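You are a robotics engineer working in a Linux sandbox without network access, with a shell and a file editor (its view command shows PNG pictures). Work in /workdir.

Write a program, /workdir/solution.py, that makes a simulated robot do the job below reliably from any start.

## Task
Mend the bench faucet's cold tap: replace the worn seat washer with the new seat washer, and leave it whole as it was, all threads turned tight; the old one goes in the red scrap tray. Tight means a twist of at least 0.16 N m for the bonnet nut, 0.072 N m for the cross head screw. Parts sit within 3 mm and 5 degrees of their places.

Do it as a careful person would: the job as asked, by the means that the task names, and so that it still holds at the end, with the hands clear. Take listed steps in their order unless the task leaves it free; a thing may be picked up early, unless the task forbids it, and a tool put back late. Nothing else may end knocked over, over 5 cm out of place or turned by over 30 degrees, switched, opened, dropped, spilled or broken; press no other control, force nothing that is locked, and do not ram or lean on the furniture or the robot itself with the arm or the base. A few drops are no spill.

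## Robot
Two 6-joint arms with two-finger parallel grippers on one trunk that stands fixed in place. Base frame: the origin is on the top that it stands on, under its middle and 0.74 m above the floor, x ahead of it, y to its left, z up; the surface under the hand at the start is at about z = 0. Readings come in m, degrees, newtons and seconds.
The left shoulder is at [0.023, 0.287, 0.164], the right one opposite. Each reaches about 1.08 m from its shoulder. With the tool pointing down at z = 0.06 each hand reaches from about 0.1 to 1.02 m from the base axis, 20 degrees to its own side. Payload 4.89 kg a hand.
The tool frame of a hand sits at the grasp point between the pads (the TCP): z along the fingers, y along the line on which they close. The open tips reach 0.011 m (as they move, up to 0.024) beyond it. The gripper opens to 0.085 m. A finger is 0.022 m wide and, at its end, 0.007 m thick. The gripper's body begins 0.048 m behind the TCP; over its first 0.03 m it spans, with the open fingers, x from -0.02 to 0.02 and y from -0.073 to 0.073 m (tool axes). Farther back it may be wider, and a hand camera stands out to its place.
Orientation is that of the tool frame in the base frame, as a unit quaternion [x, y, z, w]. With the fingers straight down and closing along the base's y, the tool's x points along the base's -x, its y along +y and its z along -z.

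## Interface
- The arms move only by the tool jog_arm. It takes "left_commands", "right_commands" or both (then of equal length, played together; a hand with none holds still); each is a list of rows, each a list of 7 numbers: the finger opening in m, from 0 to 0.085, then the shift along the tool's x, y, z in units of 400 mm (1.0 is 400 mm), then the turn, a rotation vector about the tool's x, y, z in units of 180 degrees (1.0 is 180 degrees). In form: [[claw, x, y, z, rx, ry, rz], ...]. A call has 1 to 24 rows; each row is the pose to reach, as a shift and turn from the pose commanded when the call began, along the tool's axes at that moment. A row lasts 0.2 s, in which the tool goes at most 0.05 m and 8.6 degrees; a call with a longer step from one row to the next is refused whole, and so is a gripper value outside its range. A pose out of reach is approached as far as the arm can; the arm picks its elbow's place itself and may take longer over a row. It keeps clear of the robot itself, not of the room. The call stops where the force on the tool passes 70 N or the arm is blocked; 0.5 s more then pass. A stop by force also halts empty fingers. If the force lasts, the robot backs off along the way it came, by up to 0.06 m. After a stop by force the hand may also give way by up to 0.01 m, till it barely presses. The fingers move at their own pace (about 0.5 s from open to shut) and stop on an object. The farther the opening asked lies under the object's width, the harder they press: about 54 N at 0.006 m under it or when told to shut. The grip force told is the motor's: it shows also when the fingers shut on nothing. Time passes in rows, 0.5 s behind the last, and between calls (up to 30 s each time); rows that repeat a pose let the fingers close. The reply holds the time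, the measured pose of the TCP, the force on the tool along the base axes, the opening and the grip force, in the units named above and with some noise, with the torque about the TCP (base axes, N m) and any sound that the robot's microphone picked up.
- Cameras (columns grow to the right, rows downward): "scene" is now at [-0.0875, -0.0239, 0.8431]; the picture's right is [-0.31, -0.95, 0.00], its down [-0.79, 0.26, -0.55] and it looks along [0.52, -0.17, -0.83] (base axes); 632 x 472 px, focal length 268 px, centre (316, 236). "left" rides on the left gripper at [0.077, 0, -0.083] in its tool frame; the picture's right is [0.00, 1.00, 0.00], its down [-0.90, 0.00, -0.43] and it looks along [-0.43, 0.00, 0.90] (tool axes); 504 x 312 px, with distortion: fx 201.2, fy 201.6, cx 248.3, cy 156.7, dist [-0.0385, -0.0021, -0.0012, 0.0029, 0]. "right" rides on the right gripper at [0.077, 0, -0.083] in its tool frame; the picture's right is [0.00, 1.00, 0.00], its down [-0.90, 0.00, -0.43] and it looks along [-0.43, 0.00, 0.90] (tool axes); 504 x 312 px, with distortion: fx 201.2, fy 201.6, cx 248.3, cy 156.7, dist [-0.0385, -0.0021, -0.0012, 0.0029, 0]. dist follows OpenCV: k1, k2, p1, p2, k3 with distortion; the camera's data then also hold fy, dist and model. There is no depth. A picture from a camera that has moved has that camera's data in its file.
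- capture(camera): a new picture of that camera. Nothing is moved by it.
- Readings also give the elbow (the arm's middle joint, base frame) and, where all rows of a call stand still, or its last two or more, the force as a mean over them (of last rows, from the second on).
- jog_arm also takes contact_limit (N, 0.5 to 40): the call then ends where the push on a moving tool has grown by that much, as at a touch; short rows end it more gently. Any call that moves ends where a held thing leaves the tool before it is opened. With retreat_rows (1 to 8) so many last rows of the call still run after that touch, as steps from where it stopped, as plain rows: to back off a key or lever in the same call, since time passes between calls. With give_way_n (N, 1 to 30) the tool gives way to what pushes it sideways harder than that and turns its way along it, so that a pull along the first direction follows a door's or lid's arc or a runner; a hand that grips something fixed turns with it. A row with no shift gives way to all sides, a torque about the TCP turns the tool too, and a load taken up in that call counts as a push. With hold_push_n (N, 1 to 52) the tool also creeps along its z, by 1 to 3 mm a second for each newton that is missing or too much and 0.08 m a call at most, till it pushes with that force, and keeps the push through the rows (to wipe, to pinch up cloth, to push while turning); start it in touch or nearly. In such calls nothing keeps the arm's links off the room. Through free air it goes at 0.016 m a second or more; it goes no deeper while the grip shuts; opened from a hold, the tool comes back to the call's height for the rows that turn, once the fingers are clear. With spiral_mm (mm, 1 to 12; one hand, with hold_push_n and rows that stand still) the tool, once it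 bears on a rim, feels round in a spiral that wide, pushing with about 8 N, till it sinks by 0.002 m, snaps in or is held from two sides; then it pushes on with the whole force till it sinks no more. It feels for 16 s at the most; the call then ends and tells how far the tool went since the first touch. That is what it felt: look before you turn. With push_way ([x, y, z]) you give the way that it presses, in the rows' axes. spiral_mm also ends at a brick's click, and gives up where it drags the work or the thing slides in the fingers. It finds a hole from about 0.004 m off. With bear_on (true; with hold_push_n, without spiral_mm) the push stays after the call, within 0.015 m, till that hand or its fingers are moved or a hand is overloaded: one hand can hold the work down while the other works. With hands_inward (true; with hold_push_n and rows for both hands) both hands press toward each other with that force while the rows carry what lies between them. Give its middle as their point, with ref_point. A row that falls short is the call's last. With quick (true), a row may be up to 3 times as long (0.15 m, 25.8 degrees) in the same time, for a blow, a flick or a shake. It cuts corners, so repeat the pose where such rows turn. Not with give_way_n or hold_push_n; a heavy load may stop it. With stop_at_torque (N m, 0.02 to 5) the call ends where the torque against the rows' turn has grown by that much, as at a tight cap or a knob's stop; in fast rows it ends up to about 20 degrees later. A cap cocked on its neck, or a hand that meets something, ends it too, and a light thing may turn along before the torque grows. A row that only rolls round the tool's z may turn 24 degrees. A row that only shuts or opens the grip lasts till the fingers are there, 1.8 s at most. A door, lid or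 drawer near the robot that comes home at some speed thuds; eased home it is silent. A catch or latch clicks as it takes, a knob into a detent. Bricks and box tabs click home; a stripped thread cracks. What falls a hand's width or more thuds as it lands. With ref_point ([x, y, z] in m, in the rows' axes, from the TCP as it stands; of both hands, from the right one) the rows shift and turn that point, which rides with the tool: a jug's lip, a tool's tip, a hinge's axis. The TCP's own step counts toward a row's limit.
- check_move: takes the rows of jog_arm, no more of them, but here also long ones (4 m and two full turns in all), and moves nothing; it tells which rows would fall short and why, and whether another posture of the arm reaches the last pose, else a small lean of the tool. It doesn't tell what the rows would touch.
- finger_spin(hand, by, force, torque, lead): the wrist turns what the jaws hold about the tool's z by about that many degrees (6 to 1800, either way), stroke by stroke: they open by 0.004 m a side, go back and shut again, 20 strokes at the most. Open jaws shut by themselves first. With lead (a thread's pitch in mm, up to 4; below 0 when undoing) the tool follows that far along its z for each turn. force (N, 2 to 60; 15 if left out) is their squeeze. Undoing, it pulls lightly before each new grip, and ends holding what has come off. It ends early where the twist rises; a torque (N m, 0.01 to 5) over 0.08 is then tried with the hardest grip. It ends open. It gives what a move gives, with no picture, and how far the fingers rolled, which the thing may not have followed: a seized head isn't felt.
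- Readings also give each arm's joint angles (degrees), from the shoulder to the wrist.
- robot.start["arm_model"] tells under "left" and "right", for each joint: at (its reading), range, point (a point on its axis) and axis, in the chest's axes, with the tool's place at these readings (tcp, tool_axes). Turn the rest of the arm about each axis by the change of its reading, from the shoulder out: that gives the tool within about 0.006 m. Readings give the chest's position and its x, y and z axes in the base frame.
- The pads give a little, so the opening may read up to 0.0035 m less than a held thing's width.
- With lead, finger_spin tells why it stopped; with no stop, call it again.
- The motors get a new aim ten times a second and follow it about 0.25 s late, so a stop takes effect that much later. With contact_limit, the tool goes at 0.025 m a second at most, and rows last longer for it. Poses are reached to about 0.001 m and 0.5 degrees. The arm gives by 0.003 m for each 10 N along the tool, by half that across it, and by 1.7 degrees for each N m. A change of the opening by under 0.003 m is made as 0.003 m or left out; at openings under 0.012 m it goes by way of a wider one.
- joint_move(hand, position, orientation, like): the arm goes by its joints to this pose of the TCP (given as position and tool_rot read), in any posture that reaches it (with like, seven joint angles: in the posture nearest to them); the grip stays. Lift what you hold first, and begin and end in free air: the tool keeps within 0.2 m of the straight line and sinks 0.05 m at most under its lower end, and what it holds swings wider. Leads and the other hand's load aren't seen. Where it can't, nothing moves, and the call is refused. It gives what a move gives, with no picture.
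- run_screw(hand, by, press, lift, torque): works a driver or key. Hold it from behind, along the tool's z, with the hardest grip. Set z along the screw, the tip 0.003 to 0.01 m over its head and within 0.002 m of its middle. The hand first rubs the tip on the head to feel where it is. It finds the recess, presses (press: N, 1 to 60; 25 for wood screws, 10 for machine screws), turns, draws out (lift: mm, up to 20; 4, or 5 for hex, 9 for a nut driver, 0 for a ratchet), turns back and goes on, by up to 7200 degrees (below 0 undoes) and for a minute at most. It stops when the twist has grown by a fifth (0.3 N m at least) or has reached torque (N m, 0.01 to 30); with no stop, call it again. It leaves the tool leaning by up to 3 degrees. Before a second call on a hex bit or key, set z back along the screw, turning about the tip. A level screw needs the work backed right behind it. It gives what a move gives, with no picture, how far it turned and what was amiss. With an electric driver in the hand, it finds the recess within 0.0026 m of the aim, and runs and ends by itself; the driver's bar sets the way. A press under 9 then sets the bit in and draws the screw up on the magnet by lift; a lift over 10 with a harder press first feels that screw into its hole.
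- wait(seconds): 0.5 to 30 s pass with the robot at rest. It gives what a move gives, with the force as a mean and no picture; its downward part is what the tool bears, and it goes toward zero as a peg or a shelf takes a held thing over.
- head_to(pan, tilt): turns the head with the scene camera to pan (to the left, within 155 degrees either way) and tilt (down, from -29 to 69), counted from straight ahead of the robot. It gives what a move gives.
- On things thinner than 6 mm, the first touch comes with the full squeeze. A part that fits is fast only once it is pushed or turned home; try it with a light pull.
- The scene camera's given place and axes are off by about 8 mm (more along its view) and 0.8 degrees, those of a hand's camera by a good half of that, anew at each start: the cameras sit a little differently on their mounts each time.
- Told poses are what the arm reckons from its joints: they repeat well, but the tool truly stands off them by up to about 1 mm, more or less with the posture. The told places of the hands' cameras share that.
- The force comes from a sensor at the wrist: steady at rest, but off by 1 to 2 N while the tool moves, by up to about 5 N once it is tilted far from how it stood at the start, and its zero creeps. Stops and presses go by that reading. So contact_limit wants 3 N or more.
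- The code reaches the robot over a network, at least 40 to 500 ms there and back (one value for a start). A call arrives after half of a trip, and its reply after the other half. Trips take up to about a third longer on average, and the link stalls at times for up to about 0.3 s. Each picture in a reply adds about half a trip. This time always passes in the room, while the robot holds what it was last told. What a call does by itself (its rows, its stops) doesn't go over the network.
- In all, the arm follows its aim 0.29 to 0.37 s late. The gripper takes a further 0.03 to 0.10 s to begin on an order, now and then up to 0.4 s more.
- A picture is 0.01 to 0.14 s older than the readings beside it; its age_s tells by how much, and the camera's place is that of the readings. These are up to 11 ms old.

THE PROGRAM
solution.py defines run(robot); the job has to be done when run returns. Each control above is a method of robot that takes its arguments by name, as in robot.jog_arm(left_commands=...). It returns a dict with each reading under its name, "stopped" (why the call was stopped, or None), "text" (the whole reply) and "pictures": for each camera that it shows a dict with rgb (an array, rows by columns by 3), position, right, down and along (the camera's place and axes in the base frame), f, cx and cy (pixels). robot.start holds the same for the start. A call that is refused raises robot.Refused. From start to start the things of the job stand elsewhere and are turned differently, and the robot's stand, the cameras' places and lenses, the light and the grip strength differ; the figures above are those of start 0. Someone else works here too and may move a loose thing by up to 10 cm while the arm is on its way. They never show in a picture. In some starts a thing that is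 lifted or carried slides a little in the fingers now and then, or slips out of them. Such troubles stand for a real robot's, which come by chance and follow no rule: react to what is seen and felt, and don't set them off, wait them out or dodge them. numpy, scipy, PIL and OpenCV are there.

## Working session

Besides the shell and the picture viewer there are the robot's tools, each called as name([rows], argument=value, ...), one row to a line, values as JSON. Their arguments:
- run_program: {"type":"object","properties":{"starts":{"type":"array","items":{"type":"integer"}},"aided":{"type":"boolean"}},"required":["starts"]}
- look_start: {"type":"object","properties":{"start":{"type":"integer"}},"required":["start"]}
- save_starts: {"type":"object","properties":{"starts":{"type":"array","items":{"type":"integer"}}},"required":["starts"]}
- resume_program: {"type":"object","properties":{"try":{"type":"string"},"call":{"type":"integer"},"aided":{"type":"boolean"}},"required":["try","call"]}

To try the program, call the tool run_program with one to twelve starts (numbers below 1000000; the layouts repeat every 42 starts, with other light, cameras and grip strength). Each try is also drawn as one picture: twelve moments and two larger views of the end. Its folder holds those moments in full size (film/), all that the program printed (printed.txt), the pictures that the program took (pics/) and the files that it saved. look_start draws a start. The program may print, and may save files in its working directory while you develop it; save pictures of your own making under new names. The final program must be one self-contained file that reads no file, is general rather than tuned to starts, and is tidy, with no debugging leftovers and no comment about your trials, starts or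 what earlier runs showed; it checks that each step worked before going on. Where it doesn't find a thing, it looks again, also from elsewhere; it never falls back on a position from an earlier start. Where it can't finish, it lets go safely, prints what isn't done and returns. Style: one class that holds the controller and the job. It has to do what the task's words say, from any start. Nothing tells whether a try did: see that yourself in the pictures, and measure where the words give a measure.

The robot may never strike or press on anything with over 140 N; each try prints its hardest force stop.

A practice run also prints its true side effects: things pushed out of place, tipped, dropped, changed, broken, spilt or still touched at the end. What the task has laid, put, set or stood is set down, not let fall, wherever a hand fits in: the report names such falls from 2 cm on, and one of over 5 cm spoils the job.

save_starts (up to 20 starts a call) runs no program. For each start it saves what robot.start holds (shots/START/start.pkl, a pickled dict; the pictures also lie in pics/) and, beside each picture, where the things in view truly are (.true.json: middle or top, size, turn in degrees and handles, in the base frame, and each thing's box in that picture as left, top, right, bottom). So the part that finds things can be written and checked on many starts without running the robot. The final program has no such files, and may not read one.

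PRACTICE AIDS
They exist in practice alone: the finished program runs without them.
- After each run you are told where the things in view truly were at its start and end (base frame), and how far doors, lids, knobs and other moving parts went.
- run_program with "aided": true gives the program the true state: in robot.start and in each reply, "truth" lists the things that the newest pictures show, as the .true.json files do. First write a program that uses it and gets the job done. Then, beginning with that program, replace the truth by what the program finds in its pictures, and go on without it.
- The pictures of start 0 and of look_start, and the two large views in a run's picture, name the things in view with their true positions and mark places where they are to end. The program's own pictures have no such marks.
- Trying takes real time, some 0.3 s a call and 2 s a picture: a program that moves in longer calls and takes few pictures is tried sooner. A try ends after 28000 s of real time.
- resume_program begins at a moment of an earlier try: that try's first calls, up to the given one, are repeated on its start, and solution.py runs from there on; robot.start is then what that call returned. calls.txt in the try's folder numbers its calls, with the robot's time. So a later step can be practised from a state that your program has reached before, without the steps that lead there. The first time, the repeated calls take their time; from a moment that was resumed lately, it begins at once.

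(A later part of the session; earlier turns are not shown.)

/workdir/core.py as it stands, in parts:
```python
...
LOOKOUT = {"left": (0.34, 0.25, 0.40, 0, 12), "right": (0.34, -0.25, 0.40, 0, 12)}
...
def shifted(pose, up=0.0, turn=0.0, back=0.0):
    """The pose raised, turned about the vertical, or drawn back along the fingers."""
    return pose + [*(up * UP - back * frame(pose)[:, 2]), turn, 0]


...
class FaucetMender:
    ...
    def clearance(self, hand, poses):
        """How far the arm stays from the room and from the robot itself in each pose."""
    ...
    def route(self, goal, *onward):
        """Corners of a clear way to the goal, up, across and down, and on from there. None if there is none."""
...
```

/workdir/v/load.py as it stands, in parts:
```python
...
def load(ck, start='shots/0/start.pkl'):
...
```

```bash
cd /workdir && grep "~find\|~moved\|!!\|practice\|close_on" runs/072_start41/x_log.txt | tail -22 | cut -c1-170; grep -v "capture\|check:" runs/072_start41/x_log.txt | tail -7 | cut -c1-150; grep "check:" runs/072_start41/x_log.txt | tail -1 | cut -c1-300
```

```text
   ~find_part worn washer None true [0.25, -0.17, 0.088] tilt 90 yaw 162.0
   ~find_part worn washer None true [0.25, -0.17, 0.088] tilt 90 yaw 162.0
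   ~find_part worn washer None true [0.25, -0.17, 0.088] tilt 90 yaw 162.0
   ~find_part worn washer None true [0.25, -0.17, 0.088] tilt 90 yaw 162.0
   ~find_part worn washer [ 0.2492 -0.6922  0.    ] angle 0 n=0 err 522.2 true [0.25, -0.17, 0.088] tilt 90 yaw 162.0
   ~find_part worn washer None true [0.25, -0.17, 0.088] tilt 90 yaw 162.0
586  793.9 r   245.2  -686.9   28.2  -50.4  -0.2 F   0.6   1.5   4.6 Tz -0.01 g  7.2  8N set_fingers<close_on<shut_at<grip_loose<take_loose<lay_ready  
   ~find_change worn washer [ 0.2774 -0.6407  0.    ] angle 0 n=343 err 471.5 true [0.25, -0.17, 0.088] tilt 90 yaw 162.0
   ~find_part worn washer None true [0.25, -0.17, 0.088] tilt 90 yaw 162.0
626  851.4 r   271.9  -637.9   27.5  -29.9   0.1 F   0.5  -0.3   3.3 Tz -0.02 g  6.8  0N set_fingers<close_on<shut_at<grip_loose<take_loose<lay_ready  
   ~moved 626 red shop towel [0.318, -0.722, 0.015] -> [0.317, -0.717, 0.014] yaw None None tilt None
   ~moved 627 red shop towel [0.317, -0.717, 0.014] -> [0.316, -0.721, 0.014] yaw None None tilt None
   ~find_change worn washer [ 0.2779 -0.6396  0.    ] angle 0 n=344 err 470.4 true [0.25, -0.17, 0.088] tilt 90 yaw 162.0
   ~find_part worn washer None true [0.25, -0.17, 0.088] tilt 90 yaw 162.0
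666  904.6 r   275.3  -633.1   26.4  -70.0  -0.1 F   0.6  -0.2   0.1 Tz -0.02 g  6.4  0N set_fingers<close_on<shut_at<grip_loose<take_loose<lay_ready  
   ~find_change worn washer [ 0.2766 -0.6401  0.    ] angle 0 n=343 err 470.9 true [0.25, -0.17, 0.088] tilt 90 yaw 162.0
   ~find_part worn washer None true [0.25, -0.17, 0.088] tilt 90 yaw 162.0
709  960.9 r   270.0  -641.0   28.3    0.3  -0.3 F   0.2   0.0   1.4 Tz -0.01 g  6.4  0N set_fingers<close_on<shut_at<grip_loose<take_loose<lay_ready  
   ~find_change worn washer [ 0.2532 -0.6474  0.    ] angle 0 n=225 err 477.4 true [0.25, -0.17, 0.088] tilt 90 yaw 162.0
   ~find_part worn washer None true [0.25, -0.17, 0.088] tilt 90 yaw 162.0
   ~find_part worn washer None true [0.25, -0.17, 0.088] tilt 90 yaw 162.0
757 1024.0 r   253.4  -647.4   26.4  -49.9   0.0 F   0.7   0.5   1.9 Tz -0.01 g  4.8  1N set_fingers<close_on<shut_at<grip_loose<take_loose<lay_ready  
757 1024.0 r   253.4  -647.4   26.4  -49.9   0.0 F   0.7   0.5   1.9 Tz -0.01 g  4.8  1N set_fingers<close_on<shut_at<grip_loose<take_loose<lay_ready 
758 1025.6 r   253.5  -647.4   26.4  -49.9   0.0 F   0.9   0.0  -0.5 Tz -0.01 g 28.8  0N set_fingers<open_for<shut_at<grip_loose<take_loose<lay_ready 
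759 1027.2 r   253.0  -647.0   81.4  -49.9   0.0 F   0.9  -0.8  -0.5 Tz -0.04 g 28.8  0N move<shut_at<grip_loose<take_loose<lay_ready<retrieve  
760 1028.3 r   253.7  -647.2   85.6  -49.9   0.0 F   1.0  -0.6  -0.2 Tz -0.04 g 28.8  0N move<rise<shut_at<grip_loose<take_loose<lay_ready<retrieve  
761 1030.5 r   253.7  -647.3   85.5  -49.9   0.0 F   1.4  -0.3   0.0 Tz -0.04 g 40.8  0N set_fingers<let_go_safely  
762 1034.5 r   253.5  -647.3  151.6  -49.9   0.0 F   0.4  -0.3  -1.0 Tz -0.02 g 40.8  0N feel<let_go_safely  
763 1038.4 r   254.1  -647.4  209.9  -49.9   0.0 F   0.1  -0.2  -1.2 Tz -0.04 g 40.8  0N feel<let_go_safely  
```

```bash
cd /workdir && python - <<'EOF'
import sys,glob,re; sys.path.insert(0,'v')
from load import *
job=load(sorted(glob.glob('runs/072_start41/x_ck*.pkl'),key=lambda f:int(re.findall(r'\d+',f)[-1]))[-1])
job.pose=np.array([0.2537,-0.6472,0.0856,-49.9,0])
for g in [p['pose'] for p in job.first_pictures['right']][:1]+[np.array(LOOKOUT['right'],float)]:
    print(g, job.route(g) is not None, job.clearance('right',g), job.clearance('right',np.linspace(shifted(job.pose,up=0.124),g,9)))
EOF
grep -n "~held.*nut\|~moved.*nut\|!!\|practice\|^==\|~press_on\|~find_change" runs/072_start26/x_log.txt | sed -n '8,60p' | cut -c1-150
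```

```text
[  0.237  -0.204   0.33  149.453   0.   ] False [0.104] [ 0.086  0.05   0.001 -0.048 -0.011  0.059  0.074  0.103  0.104]
[ 0.34 -0.25  0.4   0.   12.  ] True [0.1] [0.086 0.067 0.028 0.015 0.047 0.06  0.068 0.083 0.1  ]
328:== call 309 t 498 done: undo the screw and take off the handle tip [ -1.    0.3 112.2]
373:== call 356 t 597 done: take off the bonnet nut worker right tap-true [nan nan]
395:== call 379 t 640 done: pull the cartridge 
410:== call 393 t 668 done: take out the worn washer 
418:   ~moved 401 bonnet nut [0.241, -0.156, 0.099] -> [0.42, -0.49, 0.013] yaw -111.0 -21.0 tilt 0
425:== call 407 t 688 done: put the worn washer in the scrap tray 
454:   ~press_on new washer -0.7
455:== call 434 t 729 done: fit the new washer 
483:   ~press_on cartridge -0.2
484:== call 461 t 775 done: fit the cartridge 
497:   ~held 473 bonnet nut [-0.4 -0.2 19.6] tilt 0 
499:   !! 475 stopped in row 5 (right hand): the held thing left the tool; the commanded pose is now the measured one
500:   ~moved 475 bonnet nut [0.42, -0.49, 0.043] -> [0.41, -0.503, 0.018] yaw -21.0 -47.0 tilt 101
502:   ~moved 476 bonnet nut [0.41, -0.503, 0.018] -> [0.409, -0.512, 0.014] yaw -47.0 -39.0 tilt 90
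555:   ~held 534 bonnet nut [-2.1  0.2 16. ] tilt 90 
558:   !! 538 stopped in row 5 (right hand): the held thing left the tool; the commanded pose is now the measured one
559:   ~moved 538 bonnet nut [0.421, -0.501, 0.08] -> [0.497, -0.588, 0.019] yaw -40.0 -67.0 tilt 145
560:== call 538 t 886 done: pick up the bonnet nut, which has slipped out 
562:   ~moved 539 bonnet nut [0.497, -0.588, 0.019] -> [0.497, -0.582, 0.013] yaw -67.0 -70.0 tilt 180
588:   ~find_change bonnet nut [ 0.3199 -0.2857  0.    ] angle 0 n=153 err 345.2 true [0.497, -0.582, 0.013] tilt 180 yaw -70.0
623:   ~find_change bonnet nut [ 0.3188 -0.2856  0.    ] angle 0 n=156 err 345.8 true [0.497, -0.582, 0.013] tilt 180 yaw -70.0
673:   ~held 657 bonnet nut [ 4.5 -0.4 12.5] tilt 179 
707:== call 694 t 1100 done: pick up the bonnet nut, which has slipped out 
717:   ~held 702 bonnet nut [-0.1 -0.6 19.1] tilt 179 
796:   ~moved 783 bonnet nut [0.238, -0.155, 0.199] -> [0.352, -0.195, 0.016] yaw -26.0 -39.0 tilt 180
797:   practice drop 783 bonnet nut [ 0.361 -0.2    0.218] from tap 0.128
822:   ~find_change bonnet nut [ 0.3538 -0.1947  0.    ] angle 0 n=89 err 1.8 true [0.352, -0.195, 0.016] tilt 180 yaw -39.0
847:== call 834 t 1305 done: pick up the bonnet nut, which has slipped out 
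857:   ~held 842 bonnet nut [-0.3 -0.1 19.2] tilt 180 
952:   ~held 941 bonnet nut [-3.   0.3 16. ] tilt 180 
955:   ~held 945 bonnet nut [-2.9  0.1 16.5] tilt 137 (SLID)
957:   ~held 946 bonnet nut [-2.6  0.2 15.7] tilt 99 (SLID)
971:   ~held 961 bonnet nut [-6.   0.9 16.6] tilt 90 
975:   ~held 966 bonnet nut [-6.5 -0.  16.5] tilt 9 (SLID)
1007:   ~held 1000 bonnet nut [ 0.2  0.4 19.5] tilt 0 
1026:   ~held 1019 bonnet nut [ 0.6 -0.  19.3] tilt 0 
1034:   ~held 1026 bonnet nut [ 0.1 -0.2 19.2] tilt 0 
1044:   ~held 1035 bonnet nut [ 0.6 -0.1 19. ] tilt 0 
1052:   ~held 1042 bonnet nut [ 0.2 -0.3 18.9] tilt 0 
1071:   ~press_on bonnet nut 0.1
1072:== call 1060 t 1674 done: fit and tighten the bonnet nut worker right tap-true [-0.3 -0.2]
1105:   ~press_on handle 0.2
1115:   ~press_on screw -0.5
1116:== call 1096 t 1731 done: fit the handle and its screw 
1236:== call 1196 t 1929 done: tighten the screw tip [  4.5  -0.1 107.8]
1278:   ~press_on blue cap 4.1
1406:   ~press_on blue cap -0.3
1407:== call 1372 t 2207 done: fit the cap 
1410:== call 1375 t 2211 done: clear the hand 
```

```bash
cd /workdir && python - <<'EOF'
import pickle,glob,re
for s in ('072_start8','072_start9','072_start18','072_start27','068_start90','068_start87'):
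    out=[]
    for f in sorted(glob.glob(f'runs/{s}/x_ck*.pkl'),key=lambda f:int(re.findall(r'\d+',f)[-1])):
        try:
            import core,sys; sys.modules['solution']=core
            d=pickle.load(open(f,'rb'))
        except Exception as e: print(e); continue
        h=d['true'].get('fluted cold handle'); out.append((d['n'],h and h['yaw'], round(float(d['fitted_yaw'].get('handle',0)))))
    print(s,out)
EOF
grep -n "^==\|practice\|~press_on\|!!" runs/072_start8/x_log.txt | tail -9 | cut -c1-120; grep -n "^==\|practice\|~press_on\|!!" runs/072_start9/x_log.txt | tail -14 | cut -c1-120
```

```text
072_start8 [(7, -76.0, 0), (71, -76.0, 0), (90, -76.0, 0), (108, -76.0, 0), (221, -76.0, -76), (266, -76.0, -76), (291, -76.0, -76), (302, -76.0, -76), (311, -76.0, -76), (337, -76.0, -76), (362, -76.0, -76), (428, -76.0, -76), (520, -166.0, -76), (623, -166.0, -76), (730, -166.0, -76), (753, -166.0, -76), (756, -166.0, -76)]
072_start9 [(7, -103.0, 0), (77, -103.0, 0), (96, -103.0, 0), (114, -103.0, 0), (231, -103.0, 77), (274, -103.0, 77), (327, -103.0, 77), (351, -103.0, 77), (365, -103.0, 77), (379, -103.0, 77), (408, -103.0, 77), (492, -103.0, 77), (515, -103.0, 77), (583, -103.0, 77), (860, 29.0, 77), (1018, -40.0, 77), (1117, -41.0, 77), (1143, -41.0, 77), (1146, -41.0, 77)]
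072_start18 [(7, -124.0, 0), (73, -124.0, 0), (92, -124.0, 0), (110, -124.0, 0), (223, -125.0, 56), (265, -125.0, 56), (285, -125.0, 56), (390, -125.0, 56), (401, -125.0, 56), (410, -125.0, 56), (453, -125.0, 56), (477, -125.0, 56), (542, -125.0, 56), (574, -129.0, 56), (673, -130.0, 56), (707, -130.0, 56), (710, -130.0, 56)]
072_start27 [(7, -104.0, 0), (77, -104.0, 0), (97, -104.0, 0), (116, -104.0, 0), (225, -104.0, 76), (265, -104.0, 76), (382, -104.0, 76), (405, -104.0, 76), (419, -104.0, 76), (430, -104.0, 76), (457, -104.0, 76), (687, -103.0, 76), (708, -103.0, 76), (778, -103.0, 76), (810, -101.0, 76), (910, -101.0, 76), (939, -101.0, 76), (942, -101.0, 76)]
068_start90 [(7, -56.0, 0), (120, -56.0, 0), (139, -56.0, 0), (157, -56.0, 0), (277, -56.0, -56), (320, -56.0, -56), (342, -56.0, -56), (353, -56.0, -56), (362, -56.0, -56), (389, -56.0, -56), (413, -56.0, -56), (477, -56.0, -56), (511, -52.0, -56), (619, -53.0, -56), (648, -53.0, -56), (651, -53.0, -56)]
068_start87 [(11, -128.0, 0), (89, -128.0, 0), (110, -128.0, 0), (128, -128.0, 0), (239, -128.0, 51), (282, -128.0, 51), (304, -128.0, 51), (316, -128.0, 51), (332, -128.0, 51), (407, -128.0, 51), (431, -128.0, 51), (495, -128.0, 51), (526, -130.0, 51), (628, -130.0, 51), (656, -130.0, 51), (659, -130.0, 51)]
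541:   ~press_on handle 0.8
549:   ~press_on screw 0.1
550:== call 520 t 959 done: fit the handle and its screw 
673:== call 623 t 1176 done: tighten the screw tip [  4.8   0.  107.3]
689:   practice drop 637 blue cap [ 0.416 -0.08   0.214] from tap 0.001
775:== call 730 t 1348 done: pick up the blue cap, which has slipped out 
800:   ~press_on blue cap 0.4
801:== call 753 t 1391 done: fit the cap 
804:== call 756 t 1395 done: clear the hand 
534:   ~press_on cartridge 0.1
535:== call 515 t 922 done: fit the cartridge 
608:   ~press_on bonnet nut 0.2
609:== call 583 t 1042 done: fit and tighten the bonnet nut worker right tap-true [-0.   0.2]
625:   !! 597 stopped in row 5 (right hand): the held thing left the tool; the commanded pose is now the measured one
885:== call 860 t 1466 done: pick up the handle, which has slipped out 
908:   ~press_on handle 0.3
916:   ~press_on screw -5.0
1042:   ~press_on screw -0.2
1043:== call 1018 t 1708 done: fit the handle and its screw 
1162:== call 1117 t 1886 done: tighten the screw tip [ -0.6  -0.1 107.6]
1189:   ~press_on blue cap 0.1
1190:== call 1143 t 1930 done: fit the cap 
1193:== call 1146 t 1934 done: clear the hand 
```

```bash
cd /workdir && sed -n '1004,1072p' runs/072_start26/x_log.txt | grep -v capture | cut -c1-120 | awk 'NR<34'; sed -n '790,800p' runs/072_start26/x_log.txt | cut -c1-130
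```

```text
998 1563.8 r   365.3  -206.4   33.2  -39.6   0.0 F  -0.2  -0.5   0.2 Tz -0.02 g 43.1  0N set_fingers<open_for<find_flats
999 1565.7 r   365.3  -206.4   33.2  -39.6  -0.1 F   0.1  -0.5   0.5 Tz -0.02 g 28.0 48N set_fingers<close_on<find_flats
1000 1567.2 r   364.9  -206.5   62.5  -39.6   0.0 F   0.2  -0.1  -0.8 Tz -0.01 g 28.0 49N move<rise<pick_up<take_afresh<
   ~held 1000 bonnet nut [ 0.2  0.4 19.5] tilt 0 
1002 1569.2 r   365.2  -206.5  217.8  -39.5  -0.1 F   0.4   0.1  -0.4 Tz  0.00 g 28.0 49N move<travel<lower_onto_tap<put
1003 1573.0 r   298.8  -178.8  217.2   80.0   0.1 F   0.4  -0.2  -0.6 Tz  0.01 g 28.0 49N move<travel<lower_onto_tap<put
1004 1576.7 r   241.2  -155.4  217.3  183.6  -0.2 F   0.3  -0.3  -0.4 Tz -0.02 g 28.0 49N move<travel<lower_onto_tap<put
1005 1578.0 r   240.4  -155.6  176.0  184.1   0.2 F   0.3  -0.3   0.5 Tz -0.01 g 28.0 49N move<settle<touch_down<lower_o
1006 1579.3 r   240.5  -155.5  176.2  184.1   0.2 F   0.2  -0.3   0.4 Tz  0.00 g 28.0 49N move<settle<touch_down<lower_o
1007 1580.4 r   240.2  -156.3  174.9  184.1  -0.3 F   0.0   0.2   0.1 Tz  0.00 g 28.0 49N move<settle<touch_down<lower_o
1008 1581.6 r   241.4  -155.6  175.7  184.1  -0.3 F   0.1   0.1  -0.2 Tz -0.01 g 28.0 49N move<settle<touch_down<lower_o
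1009 1585.4 r   240.3  -156.3  123.5  184.1  -0.0 F  -0.5  -0.4   1.0 Tz  0.01 g 28.0 49N feel<touch_down<lower_onto_tap
1010 1586.7 r   240.3  -156.3  123.5  184.1   0.1 F  -1.2   0.4   4.6 Tz -0.01 g 28.0 49N refit_nut  
1011 1590.1 r   240.8  -156.3  122.7  -56.3   0.0 F  -0.2  -0.7   3.4 Tz -0.01 g 28.0 49N roll<refit_nut  
1012 1591.2 r   240.8  -156.3  122.7  -56.8   0.1 F  -3.2   0.9   1.8 Tz  0.03 g 28.0 49N relax<refit_nut  
1013 1593.0 r   241.7  -156.6  122.6  -56.3   0.1 F  -0.1  -0.4   0.1 Tz  0.00 g 43.1  0N set_fingers<open_for<regrip_nu
1014 1596.4 r   241.3  -156.4  123.5  183.6   0.1 F   0.0  -0.3   0.3 Tz  0.00 g 43.1  0N roll<turn_to<regrip_nut<refit_
1015 1597.6 r   241.2  -156.4  123.5  183.4   0.1 F   0.1  -0.4   0.1 Tz  0.00 g 43.1  0N move<settle<regrip_nut<refit_n
1016 1598.8 r   241.2  -156.4  123.5  183.4   0.1 F  -0.1  -0.4   0.3 Tz  0.00 g 43.1  0N move<settle<regrip_nut<refit_n
1017 1600.0 r   240.3  -155.9  122.2  183.4  -0.1 F   0.4  -0.2   0.2 Tz  0.00 g 43.1  0N move<settle<regrip_nut<refit_n
1018 1601.8 r   240.4  -156.1  122.3  183.6  -0.0 F   0.8  -1.6   0.7 Tz  0.00 g 28.0 49N set_fingers<close_on<regrip_nu
1019 1602.9 r   240.4  -156.0  122.3  183.4  -0.0 F  -1.1  -4.5   4.2 Tz  0.03 g 28.0 49N refit_nut  
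   ~held 1019 bonnet nut [ 0.6 -0.  19.3] tilt 0 
1020 1606.3 r   240.9  -156.4  121.3  -56.7   0.0 F  -0.8  -3.9   3.9 Tz  0.03 g 28.0 49N roll<refit_nut  
1021 1607.5 r   240.9  -156.4  121.3  -56.8   0.0 F   0.3  -0.1   0.7 Tz -0.04 g 28.0 49N relax<refit_nut  
1022 1609.2 r   240.9  -156.4  121.3  -56.8   0.0 F   0.2   0.3   0.4 Tz -0.01 g 43.1  0N set_fingers<open_for<regrip_nu
1023 1612.6 r   240.9  -156.2  121.1  183.4  -0.1 F  -0.1   0.0   0.3 Tz -0.01 g 43.1  0N roll<turn_to<regrip_nut<refit_
1024 1613.8 r   240.9  -156.2  121.1  183.3  -0.1 F  -0.1  -0.1   0.4 Tz -0.01 g 43.1  0N move<settle<regrip_nut<refit_n
1025 1615.6 r   240.9  -156.2  121.2  183.3  -0.1 F  -0.1  -0.3   0.6 Tz -0.01 g 28.0 48N set_fingers<close_on<regrip_nu
1026 1616.8 r   240.9  -156.2  121.2  183.3  -0.1 F  -0.5  -0.8   3.4 Tz -0.02 g 28.0 48N refit_nut  
   ~held 1026 bonnet nut [ 0.1 -0.2 19.2] tilt 0 
1027 1620.2 r   240.6  -156.0  120.4  -56.9  -0.0 F  -0.3  -0.7   3.8 Tz  0.04 g 28.0 48N roll<refit_nut  
1028 1621.4 r   240.6  -156.0  120.4  -56.9  -0.1 F  -0.1  -3.8   0.5 Tz  0.02 g 28.0 48N relax<refit_nut  
776 1228.0 r   237.9  -155.4  175.6  183.8   0.0 F   0.2  -0.2  -1.4 Tz -0.01 g 28.0 49N move<settle<touch_down<lower_onto_tap<put
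777 1229.2 r   238.9  -155.5  175.2  183.8   0.0 F   0.1   0.0  -1.1 Tz  0.00 g 28.0 49N move<settle<touch_down<lower_onto_tap<put
778 1231.7 r   238.5  -155.3  148.8  183.8   0.0 F   0.5  -0.1   0.8 Tz -0.01 g 28.0 49N feel<touch_down<lower_onto_tap<put_on_tap
779 1232.8 r   238.4  -155.5  154.6  183.8   0.0 F   0.1  -0.4  -0.9 Tz -0.02 g 28.0 49N move<lower_onto_tap<put_on_tap<refit_nut 
782 1234.6 r   238.4  -155.5  217.6  183.8   0.0 F   0.1   0.2  -1.0 Tz  0.01 g 28.0 49N move<travel<set_down<park<take_afresh<put
783 1236.4 r   360.6  -199.9  217.6  169.0   0.0 F   0.0   0.0   0.2 Tz -0.01 g 33.3  0N move<travel<set_down<park<take_afresh<put
   ~moved 783 bonnet nut [0.238, -0.155, 0.199] -> [0.352, -0.195, 0.016] yaw -26.0 -39.0 tilt 180
   practice drop 783 bonnet nut [ 0.361 -0.2    0.218] from tap 0.128
784 1238.2 r   360.5  -199.9  217.7  169.0   0.0 F   0.0   0.2   0.3 Tz  0.00 g 43.1  0N set_fingers<open_for<retrieve  
785 1239.9 r   360.5  -199.8  258.1  169.0   0.1 F   0.2  -0.1  -0.3 Tz -0.02 g 43.1  0N move<rise<retrieve  
787 1242.5 r   237.7  -144.6  329.8  159.2   0.1 F   0.7  -0.6  -0.5 Tz  0.00 g 85.1  0N move<travel<look_round<find_change<search
```

```bash
cd /workdir && wc -l core.py && sed -n 1,420p core.py
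```

```text
1682 core.py
"""Replaces the seat washer of the bench faucet's cold tap.

A pose is (x, y, z, yaw, lean): the TCP in the base frame in metres, then the turn about the
vertical and the lean about the closing line in degrees. At yaw 0 and lean 0 the fingers point
down and close along y; a positive lean tips the hand so that its camera is on top.
"""
from collections import namedtuple
from contextlib import suppress
from itertools import chain, cycle, islice, product, takewhile

import cv2
import numpy as np
from scipy import ndimage
from scipy.optimize import least_squares
from scipy.spatial import cKDTree
from scipy.spatial.transform import Rotation

UP = np.array([0.0, 0.0, 1.0])
SIDE = {"left": 1, "right": -1}
OTHER = {"left": "right", "right": "left"}
OPEN = 0.085
FINGER_REACH = 0.0245
FINGER_HALF_WIDTH = 0.011
GIVE = 1 / 2700  # metres that the arm yields along the tool for each newton
MOST_PUSH = 60
WRIST_RANGE = 163
MARGIN = 0.025  # distance that the arm keeps from the room where it can
LEAST_MARGIN = 0.01

# Balls (x, y, z, radius) that cover the wrist, the gripper's body and its camera, in tool axes.
HAND_BALLS = [(0, 0, z, 0.04) for z in (-0.262, -0.22, -0.18, -0.14, -0.1)] + [
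    (0, 0.045, -0.065, 0.02), (0, -0.045, -0.065, 0.02), (0.077, 0, -0.09, 0.022)]
CAMERA = (0.077, 0, -0.083)  # in tool axes
FINGER_ROOM = 0.06  # radius about the TCP that the open fingers sweep
OPEN_FINGERS = [(0, side * y, z) for side in (1, -1) for y, z in ((0.06, -0.06), (0.055, -0.03), (0.046, 0))]
LOOKOUT = {"left": (0.34, 0.25, 0.40, 0, 12), "right": (0.34, -0.25, 0.40, 0, 12)}
# Other lookouts: so far ahead and outward of that one, and leaning so much more.
LOOKOUT_SHIFTS = [(-0.04, -0.2, 0), (0, 0, 0), (0.06, -0.05, 0), (0.02, -0.4, 0), (-0.06, 0, 0), (0.12, -0.25, 0),
                  (-0.04, -0.15, 18), (0.04, 0.12, -15), (0.04, -0.15, -15), (0.04, -0.42, -15)]
REST = {"left": (0.49, 0.287, 0.78, 0, -60), "right": (0.40, -0.72, 0.40, -45, 0)}

# width: across the grip; span: the gaps that the fingers may read there; grip: opening asked to hold it;
# foot: height of its underside when fitted; hang: TCP over its underside; sight: height over its underside
# of the middle of what a picture shows; pull: the most force that may draw it off;
# looks: the masks of a plan view that may show it.
Part = namedtuple("Part", "name width length span grip foot hang sight pull looks", defaults=[()])
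CAP = Part("blue cap", 0.022, 0.014, (0.02, 0.0235), 0.015, 0.137, 0.029, 0.007, 46, ("blue",))
HANDLE = Part("handle", 0.040, 0.048, (0.0365, 0.042), 0.0, 0.092, 0.039, 0.042, 22, ("odd",))
NUT = Part("bonnet nut", 0.028, 0.026, (0.0272, 0.033), 0.0, 0.086, 0.0325, 0.013, 10, ("brass", "odd"))
CARTRIDGE = Part("cartridge", 0.021, 0.041, (0.018, 0.0225), 0.0, 0.093, 0.0275, 0.015, 55, ("pale",))
WORN_WASHER = Part("worn washer", 0.014, 0.011, (0.0108, 0.0127), 0.007, 0.090, 0.0278, 0.006, 28)
NEW_WASHER = WORN_WASHER._replace(name="new washer")
SCREW = Part("screw", 0.009, 0.015, (0.007, 0.0095), 0.005, 0.130, 0.026, 0.004, 10, ("odd",))
DRIVER = Part("screwdriver", 0.026, 0.137, (0.024, 0.031), 0.0, 0.017, 0.107, 0.088, 10)

# Counted from a part's fitted height, clear: where it is free of the tap; slack: where it is surely in.
# sink: how far under its rim it is once in; shove: force to get it in, with the grip; push: force to get
# it home, with the fingertips; top: height that these meet, opened by spread.
Fit = namedtuple("Fit", "clear slack sink shove push top spread")
FITS = {
    NEW_WASHER: Fit(0.012, 0.0010, 0.0018, 14, 25, 0.0998, 0.0),
    CARTRIDGE: Fit(0.017, 0.0028, 0.0045, 0, 47, 0.1335, 0.0),
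    NUT: Fit(0.057, 0.0160, None, 0, 0, 0.1120, 0.018),
    HANDLE: Fit(0.051, 0.0120, None, 0, 20, 0.1395, 0.018),
    SCREW: Fit(0.016, 0.0015, 0.002, 0, 0, 0.1452, 0.0),
    CAP: Fit(0.014, 0.0010, 0.0015, 25, 47, 0.1495, 0.0),
}

CAP_HEIGHT = 0.145
TAP_SPACING = 0.102
FAUCET_TOP = 0.155
PLINTH = (0.125, 0.065, 0.013)  # half length, half width and height of the faucet's base
DECK = (0.115, 0.045, 0.062)  # the same of its deck
PLATE_RADIUS = 0.026
BOARD_TOP = 0.009
STAND_TOP = 0.059
BENCH = ((0.3, 0), (0.3, 0.8), 0.001)  # middle, half size and cell of a plan view of the whole bench
TRAY_SIZE = (0.10, 0.14)
TRAY_RIM = 0.022
HANDLE_TOP = 0.140
SCREW_TIGHT = 0.138  # height of the driver's tip in the tight screw
SCREW_LOOSE = 0.143
SCREW_STROKES = 9  # strokes that it takes from tight to loose
SCREW_PITCH = 0.0008
SCREW_TWIST = 0.18
SCREW_LEAN = 77  # angle of the lying screw from the vertical
SCREW_HEAD = (-0.007, 0, 0.0215)  # where the fingers hold its head, in tool axes
# Steps across the pads and along the closing line in which the driver's tip feels for the recess.
TIP_TRIALS = [(0, 0), (1, 0), (-1, 0), (0, 1), (0, -1), (2, 0), (-2, 0), (1, 1), (-1, -1), (1, -1), (-1, 1)]
# How the tip moves in tool axes for each metre that the upper and the lower end of the yellow grip seem to move.
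TIP_BY_ENDS = np.array([(-1.55, 0, 0.63), (1.55, 0, 0.37)])
NUT_PITCH = 0.0015
NUT_TWIST = 0.38

Blob = namedtuple("Blob", "centre short long angle fill")
# Where a loose part rests, the heading of its outline, the points of a low edge beside it,
# and whether it is known only roughly: from afar, or as a change in the pictures.
Place = namedtuple("Place", "foot angle edge rough", defaults=[None, np.zeros((0, 3)), False])


class OutOfReach(RuntimeError):
    """The arm came to rest short of its aim."""


class NotSeen(RuntimeError):
    """No picture shows the thing."""

    def __init__(self, what):
        super().__init__(f"the {what} is not to be seen")


class Missed(RuntimeError):
    """The fingers didn't get hold of a part on the tap."""


class Dropped(RuntimeError):
    """A part has slipped out of the fingers."""

    def __init__(self, part):
        super().__init__(f"the {part.name} has slipped out of the fingers")
        self.part = part


def unit(degrees):
    """Level unit vectors of these headings."""
    angle = np.radians(degrees)
    return np.stack([np.cos(angle), np.sin(angle), 0 * angle], -1)


def frame(pose):
    """Tool axes (as columns) of a pose or of an array of poses."""
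    pose = np.asarray(pose, float)
    lean = np.radians(pose[..., 4:5])
    y = unit(pose[..., 3] + 90)
    z = -np.sin(lean) * unit(pose[..., 3]) - np.cos(lean) * UP
    return np.stack([np.cross(y, z), y, z], -1)


def pose_at(place, height, yaw, lean=0.0):
    return np.array([place[0], place[1], height, yaw, lean], float)


def shifted(pose, up=0.0, turn=0.0, back=0.0):
    """The pose raised, turned about the vertical, or drawn back along the fingers."""
    return pose + [*(up * UP - back * frame(pose)[:, 2]), turn, 0]


def distance(a, b):
    """Level distance between places."""
    return np.linalg.norm(np.asarray(a)[..., :2] - np.asarray(b)[..., :2], axis=-1)


def plane(centre, height, half, cell):
    """A level grid of places."""
    xs, ys = (c + np.arange(-h, h, cell) for c, h in zip(centre, np.broadcast_to(half, 2)))
    return np.stack(np.broadcast_arrays(xs[:, None], ys, height), -1)


class FaucetMender:
    """Controller and job: one hand works at a time while the other rests out of its way."""

    def __init__(self, robot):
        self.robot = robot
        self.readings = robot.start
        chest = np.array(robot.start["chest position"])
        self.base = {h: chest + robot.start["arm_model"][h]["point"][0] for h in SIDE}
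        self.hand = self.worker = "left"
        self.gap = {hand: OPEN for hand in SIDE}
        self.pose = self.aim = self.held = None
        self.tint, self.camera_error, self.first_pictures = {}, {}, {}
        self.tap = self.tap_yaw = self.tray = self.driver = self.driver_yaw = None
        self.wall, self.room = np.inf, cKDTree(np.zeros((1, 3)))
        self.mat = self.off_mat = self.free = None
        self.passed = np.full(3, np.inf)
        self.axis_touches = []
        self.loose, self.parked, self.fitted_yaw = {}, {}, {}
        self.dropped, self.misses = [], []
        self.lookout_shifts = cycle(LOOKOUT_SHIFTS)
        self.tip = self.grip_ends = None
        self.screw_level = SCREW_TIGHT
        self.todo = [
            ("survey the bench", "survey", ()),
            ("lay the new washer ready", "lay_ready", (NEW_WASHER,)),
            ("find the cold tap's axis", "find_axis", ()),
            ("take off the cap", "take_off", (CAP,)),
            ("undo the screw and take off the handle", "take_off_handle", ()),
            ("take off the bonnet nut", "take_off_nut", ()),
            ("pull the cartridge", "take_off", (CARTRIDGE,)),
            ("take out the worn washer", "take_off_worn_washer", ()),
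            ("put the worn washer in the scrap tray", "scrap_worn_washer", ()),
            ("fit the new washer", "refit", (NEW_WASHER,)),
            ("fit the cartridge", "refit", (CARTRIDGE,)),
            ("fit and tighten the bonnet nut", "refit_nut", ()),
            ("fit the handle and its screw", "refit_handle", ()),
            ("tighten the screw", "tighten_screw", ()),
            ("fit the cap", "refit", (CAP,)),
            ("clear the hand", "clear_hand", ()),
        ]

    # ------------------------------------------------------------------ moving

    def reading(self, name, hand=None):
        return np.array(self.readings[f"{hand or self.hand}_{name}"], float)

    def height(self):
        return self.reading("position")[2]

    def measured_axes(self, hand=None):
        return Rotation.from_quat(self.reading("tool_rot", hand)).as_matrix()

    def measured_pose(self, hand=None):
        """The pose as read, its yaw counted on in the way that the wrist is wound."""
        hand = hand or self.hand
        axes, joints = self.measured_axes(hand), self.reading("joint angles", hand)
        yaw = np.degrees(np.arctan2(-axes[0, 1], axes[1, 1]))
        wound = SIDE[hand] * (joints[-1] - joints[0])
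        lean = np.degrees(np.arctan2(-axes[:, 2] @ unit(yaw), -axes[2, 2]))
        return np.array([*self.reading("position", hand), wound + (yaw - wound + 180) % 360 - 180, lean])

    def resync(self, share=1.0):
        """Draws the reckoned command toward the measured pose; right while nothing presses on the tool."""
        pose, axes = self.measured_pose(), self.measured_axes()
        if share < 1:
            pose = self.pose + share * (pose - self.pose)
            turn = Rotation.from_matrix(self.aim[1].T @ axes).as_rotvec()
            axes = self.aim[1] @ Rotation.from_rotvec(share * turn).as_matrix()
        self.pose, self.aim = pose, (pose[:3], axes)

    def control(self, hand):
        self.hand = hand
        self.resync()

    def rows_to(self, poses):
        place, axes = self.aim
        shifts = (poses[:, :3] - place) @ axes / 0.4
        turns = Rotation.from_matrix(axes.T @ frame(poses)).as_rotvec() / np.pi
        long_way = abs(poses[:, 3] - self.pose[3]) > 180
        turns[long_way] *= 1 - 2 / np.linalg.norm(turns[long_way], axis=1, keepdims=True)
        return np.column_stack([np.full(len(poses), self.gap[self.hand]), shifts, turns])

    def jog(self, rows, **options):
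        """Plays rows on the working hand. False if one of the stops asked for ended them."""
        commands = {self.hand + "_commands": np.asarray(rows, float).tolist()}
        self.readings = self.robot.jog_arm(**commands, **options)
        stop = self.readings["stopped"]
        short = "out of reach" in self.readings["text"]
        lost = self.held and not self.grips(self.held)
        if stop or short or lost:
            self.resync()
        if lost:
            part, self.held = self.held, None
            raise Dropped(part)
        if stop and not {"contact_limit", "stop_at_torque"} & set(options):
            raise RuntimeError(f"the {self.hand} arm was stopped: {stop}")
        if short and not stop:
            raise OutOfReach(f"the {self.hand} arm fell short of its aim")
        return not stop

    def follow(self, target, step=0.04, **options):
        """Goes straight from the commanded pose to the target. False if a touch ended it."""
        change = target - self.pose
        count = int(max(np.linalg.norm(change[:3]) / step, np.hypot(*change[3:]) / 8)) + 1
        path = self.pose + change * np.r_[np.arange(1, count + 1) / count, 1][:, None]
        for poses in np.array_split(path, (len(path) + 20) // 21):
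            if not self.jog(self.rows_to(poses), **options):
                return False
            self.pose, self.aim = poses[-1], (poses[-1, :3], frame(poses[-1]))
        return True

    def move(self, target, step=0.04):
        """A straight move that ends in free air, at the target or as near as the robot's own body allows."""
        try:
            self.follow(target, step)
        except OutOfReach:
            if np.linalg.norm(self.pose[:3] - target[:3]) > 0.015:
                raise
        self.resync(0.3)

    def settle(self, target):
        """Moves in free air until the measured place is the target."""
        for _ in range(4):
            self.move(target)
            if np.linalg.norm(self.reading("position") - target[:3]) < 0.0007:
                break

    def feel(self, target, force=4, step=0.004):
        """Goes slowly toward the target until something is touched. True if it got there."""
        return self.follow(target, step, contact_limit=force)

    def roll(self, turn, up=0.0, pivot=(0, 0, 0), **options):
        """Turns the upright hand about the vertical through a pivot (tool axes). False if a stop ended it."""
        pivot = np.array([pivot[0], pivot[1], 0.0])
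        count = int(abs(turn) / np.clip(0.06 / (np.linalg.norm(pivot) + 1e-6), 8, 23)) + 1
        if pivot.any():
            options["ref_point"] = pivot.tolist()
        for steps in np.array_split(np.ones(count), (count + 21) // 22):
            share = np.cumsum(np.r_[steps, 0, 0]) / count
            rows = np.zeros((len(share), 7))
            rows[:, 0], rows[:, 3], rows[:, 6] = self.gap[self.hand], -up / 0.4 * share, -turn / 180 * share
            if not self.jog(rows, **options):
                return False
            place, axes = self.aim
            turned = axes @ Rotation.from_euler("z", -turn * share[-1], degrees=True).as_matrix()
            self.aim = (place + (axes - turned) @ pivot - up * share[-1] * axes[:, 2], turned)
            self.pose = np.array([*self.aim[0], self.pose[3] + turn * share[-1], self.pose[4]])
        return True

    def rise(self, up, step=0.015):
        self.move(shifted(self.pose, up=up), step)

    def bear(self, force):
        """Presses down with about this force on what the tool stands on; a negative force pulls."""
        self.follow(np.r_[self.pose[:2], self.height() - force * GIVE, self.pose[3:]], step=0.003)

    def relax(self):
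        """Takes all strain off a hand that holds something fixed."""
        pose = self.measured_pose()
        self.follow(pose * [1, 1, 1, 1, abs(pose[4]) > 5], step=0.003)

    def touch_down(self, pose, above, below=0.005):
        """Comes down on something from above the pose. Gives how far over the pose it touched."""
        self.settle(shifted(pose, up=above))
        self.feel(shifted(pose, up=-below))
        return self.height() - pose[2]

    def turn_to(self, yaw):
        if abs(yaw - self.pose[3]) > 1:
            self.roll(yaw - self.pose[3])

    def set_fingers(self, gap):
        self.gap[self.hand] = gap
        self.jog([[gap, 0, 0, 0, 0, 0, 0]] * 4)

    def grips(self, part):
        gap = self.reading("finger_gap")
        return max(part.width - 0.006, part.grip + 0.0012) < gap < np.hypot(part.width, part.length) + 0.002

    def holds_round_sides(self, part):
        return self.held is part and part.span[0] < self.reading("finger_gap") < part.span[1]

    def open_for(self, part, spare=0.015):
        self.held = None
        self.set_fingers(part.width + spare)

    def close_on(self, part):
        self.set_fingers(part.grip)
        self.held = part if self.grips(part) else None
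        return self.held is not None

    # ---------------------------------------------------------------- planning

    def heading(self, hand, wrist):
        """Direction of the arm's upright plane for this place of the wrist."""
        out = np.asarray(wrist)[..., :2] - self.base[hand][:2]
        aside = np.arcsin(np.minimum(1, 0.1333 / np.linalg.norm(out, axis=-1)))
        return np.degrees(np.arctan2(out[..., 1], out[..., 0]) + SIDE[hand] * aside)

    def yaws_at(self, place, yaw, period, near=None):
        """The yaws like this one that the wrist allows at a place, those nearest to near first."""
        middle = self.heading(self.hand, place)
        yaws = middle - WRIST_RANGE + (yaw - middle + WRIST_RANGE) % period + np.arange(0, 360, period)
        yaws = yaws[yaws <= middle + WRIST_RANGE]
        return sorted(yaws, key=lambda y: abs(y - (middle if near is None else near)))

    def nearest_yaw(self, place, yaw):
        """This yaw as the wrist has it at a place, or the nearest to it that the wrist allows."""
        middle = self.heading(self.hand, place)
        return middle + np.clip((yaw - middle + 180) % 360 - 180, 8 - WRIST_RANGE, WRIST_RANGE - 8)

    def arm_balls(self, hand, poses):
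        """Centres and radii of balls that cover the arm, and how far it is from its own limits."""
        base, axes = self.base[hand], frame(poses)
        wrist = poses[:, :3] - 0.242 * axes[..., 2]
        heading = self.heading(hand, wrist)
        ahead, inward = unit(heading), unit(heading - 90 * SIDE[hand])
        link = np.cross(axes[..., 2], unit(heading + 90))
        link /= np.linalg.norm(link, axis=1, keepdims=True)
        forearm_end = wrist - 0.0997 * link - 0.1333 * inward
        out, rise = np.sum((forearm_end - base) * ahead, 1), forearm_end[:, 2] - base[2]
        span = np.hypot(out, rise)
        slope = np.arctan2(rise, out) + np.arccos(np.clip((span ** 2 + 0.0268) / (0.85 * span), -1, 1))
        elbow = base + 0.425 * (np.cos(slope)[:, None] * ahead + np.sin(slope)[:, None] * UP)
        upper = [(base + (elbow - base) * k + 0.145 * inward, 0.06) for k in np.linspace(0, 1, 7)]
        lower = [(elbow + k * inward, 0.055) for k in (0.027, 0.087)]
        lower += [(elbow + (forearm_end - elbow) * k, 0.042) for k in np.linspace(0.15, 1, 6)]
        lower += [(forearm_end + k * inward, 0.04) for k in (-0.013, 0.06, 0.13)]
        tool = [(poses[:, :3] + axes @ ball[:3], ball[3]) for ball in HAND_BALLS]
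        centres = np.stack([ball[0] for ball in upper + lower + tool], 1)
        radii = np.array([ball[1] for ball in upper + lower + tool])
        few, last = len(upper), len(tool)
        apart = np.linalg.norm(centres[:, :few, None] - centres[:, None, -last:], axis=-1)
        limits = [(apart - radii[:few, None] - radii[-last:]).min((1, 2)) - 0.003,
                  (distance(centres[:, -last:], base) - radii[-last:]).min(1) - 0.06,
                  0.835 - span, span - 0.14, distance(wrist, base) - 0.13,
                  (WRIST_RANGE + 1 - abs(poses[:, 3] - heading)) * 0.05]
        return centres, radii, np.min(limits, 0)

    def clearance(self, hand, poses):
        """How far the arm stays from the room and from the robot itself in each pose."""
        poses = np.atleast_2d(poses)
        centres, radii, own = self.arm_balls(hand, poses)
        idle, idle_radii, _ = self.arm_balls(OTHER[hand], np.array([REST[OTHER[hand]]], float))
        from_idle = lambda places: (np.linalg.norm(places[..., None, :] - idle[0], axis=-1) - idle_radii).min(-1)
        gaps = [self.room.query(centres, distance_upper_bound=0.2)[0], centres[..., 2],
                self.wall - centres[..., 1], distance(centres, (0, 0)) - 0.045, from_idle(centres)]
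        return np.min([own, (np.min(gaps, 0) - radii).min(1), from_idle(poses[:, :3]) - FINGER_ROOM], 0)

    def clearance_above(self, hand, poses):
        """The least clearance on the way straight down to each pose."""
        return np.min([self.clearance(hand, poses + np.array([0, 0, up, 0, 0])) for up in (0, 0.06, 0.12, 0.19)], 0)

    def clears_open_fingers(self, poses):
        poses = np.atleast_2d(poses)
        return self.room.query(poses[:, None, :3] + OPEN_FINGERS @ frame(poses).swapaxes(1, 2))[0].min() > 0.033

    def reaches(self, corners):
        """Asks the robot whether the working arm gets along these corners and a little below the last."""
        corners = [self.pose, *corners, shifted(corners[-1], up=-0.008)]
        poses = np.concatenate([np.linspace(a, b, 4)[1:] for a, b in zip(corners, corners[1:])])
        return "short" not in self.robot.check_move(**{self.hand + "_commands": self.rows_to(poses).tolist()})["text"]
```

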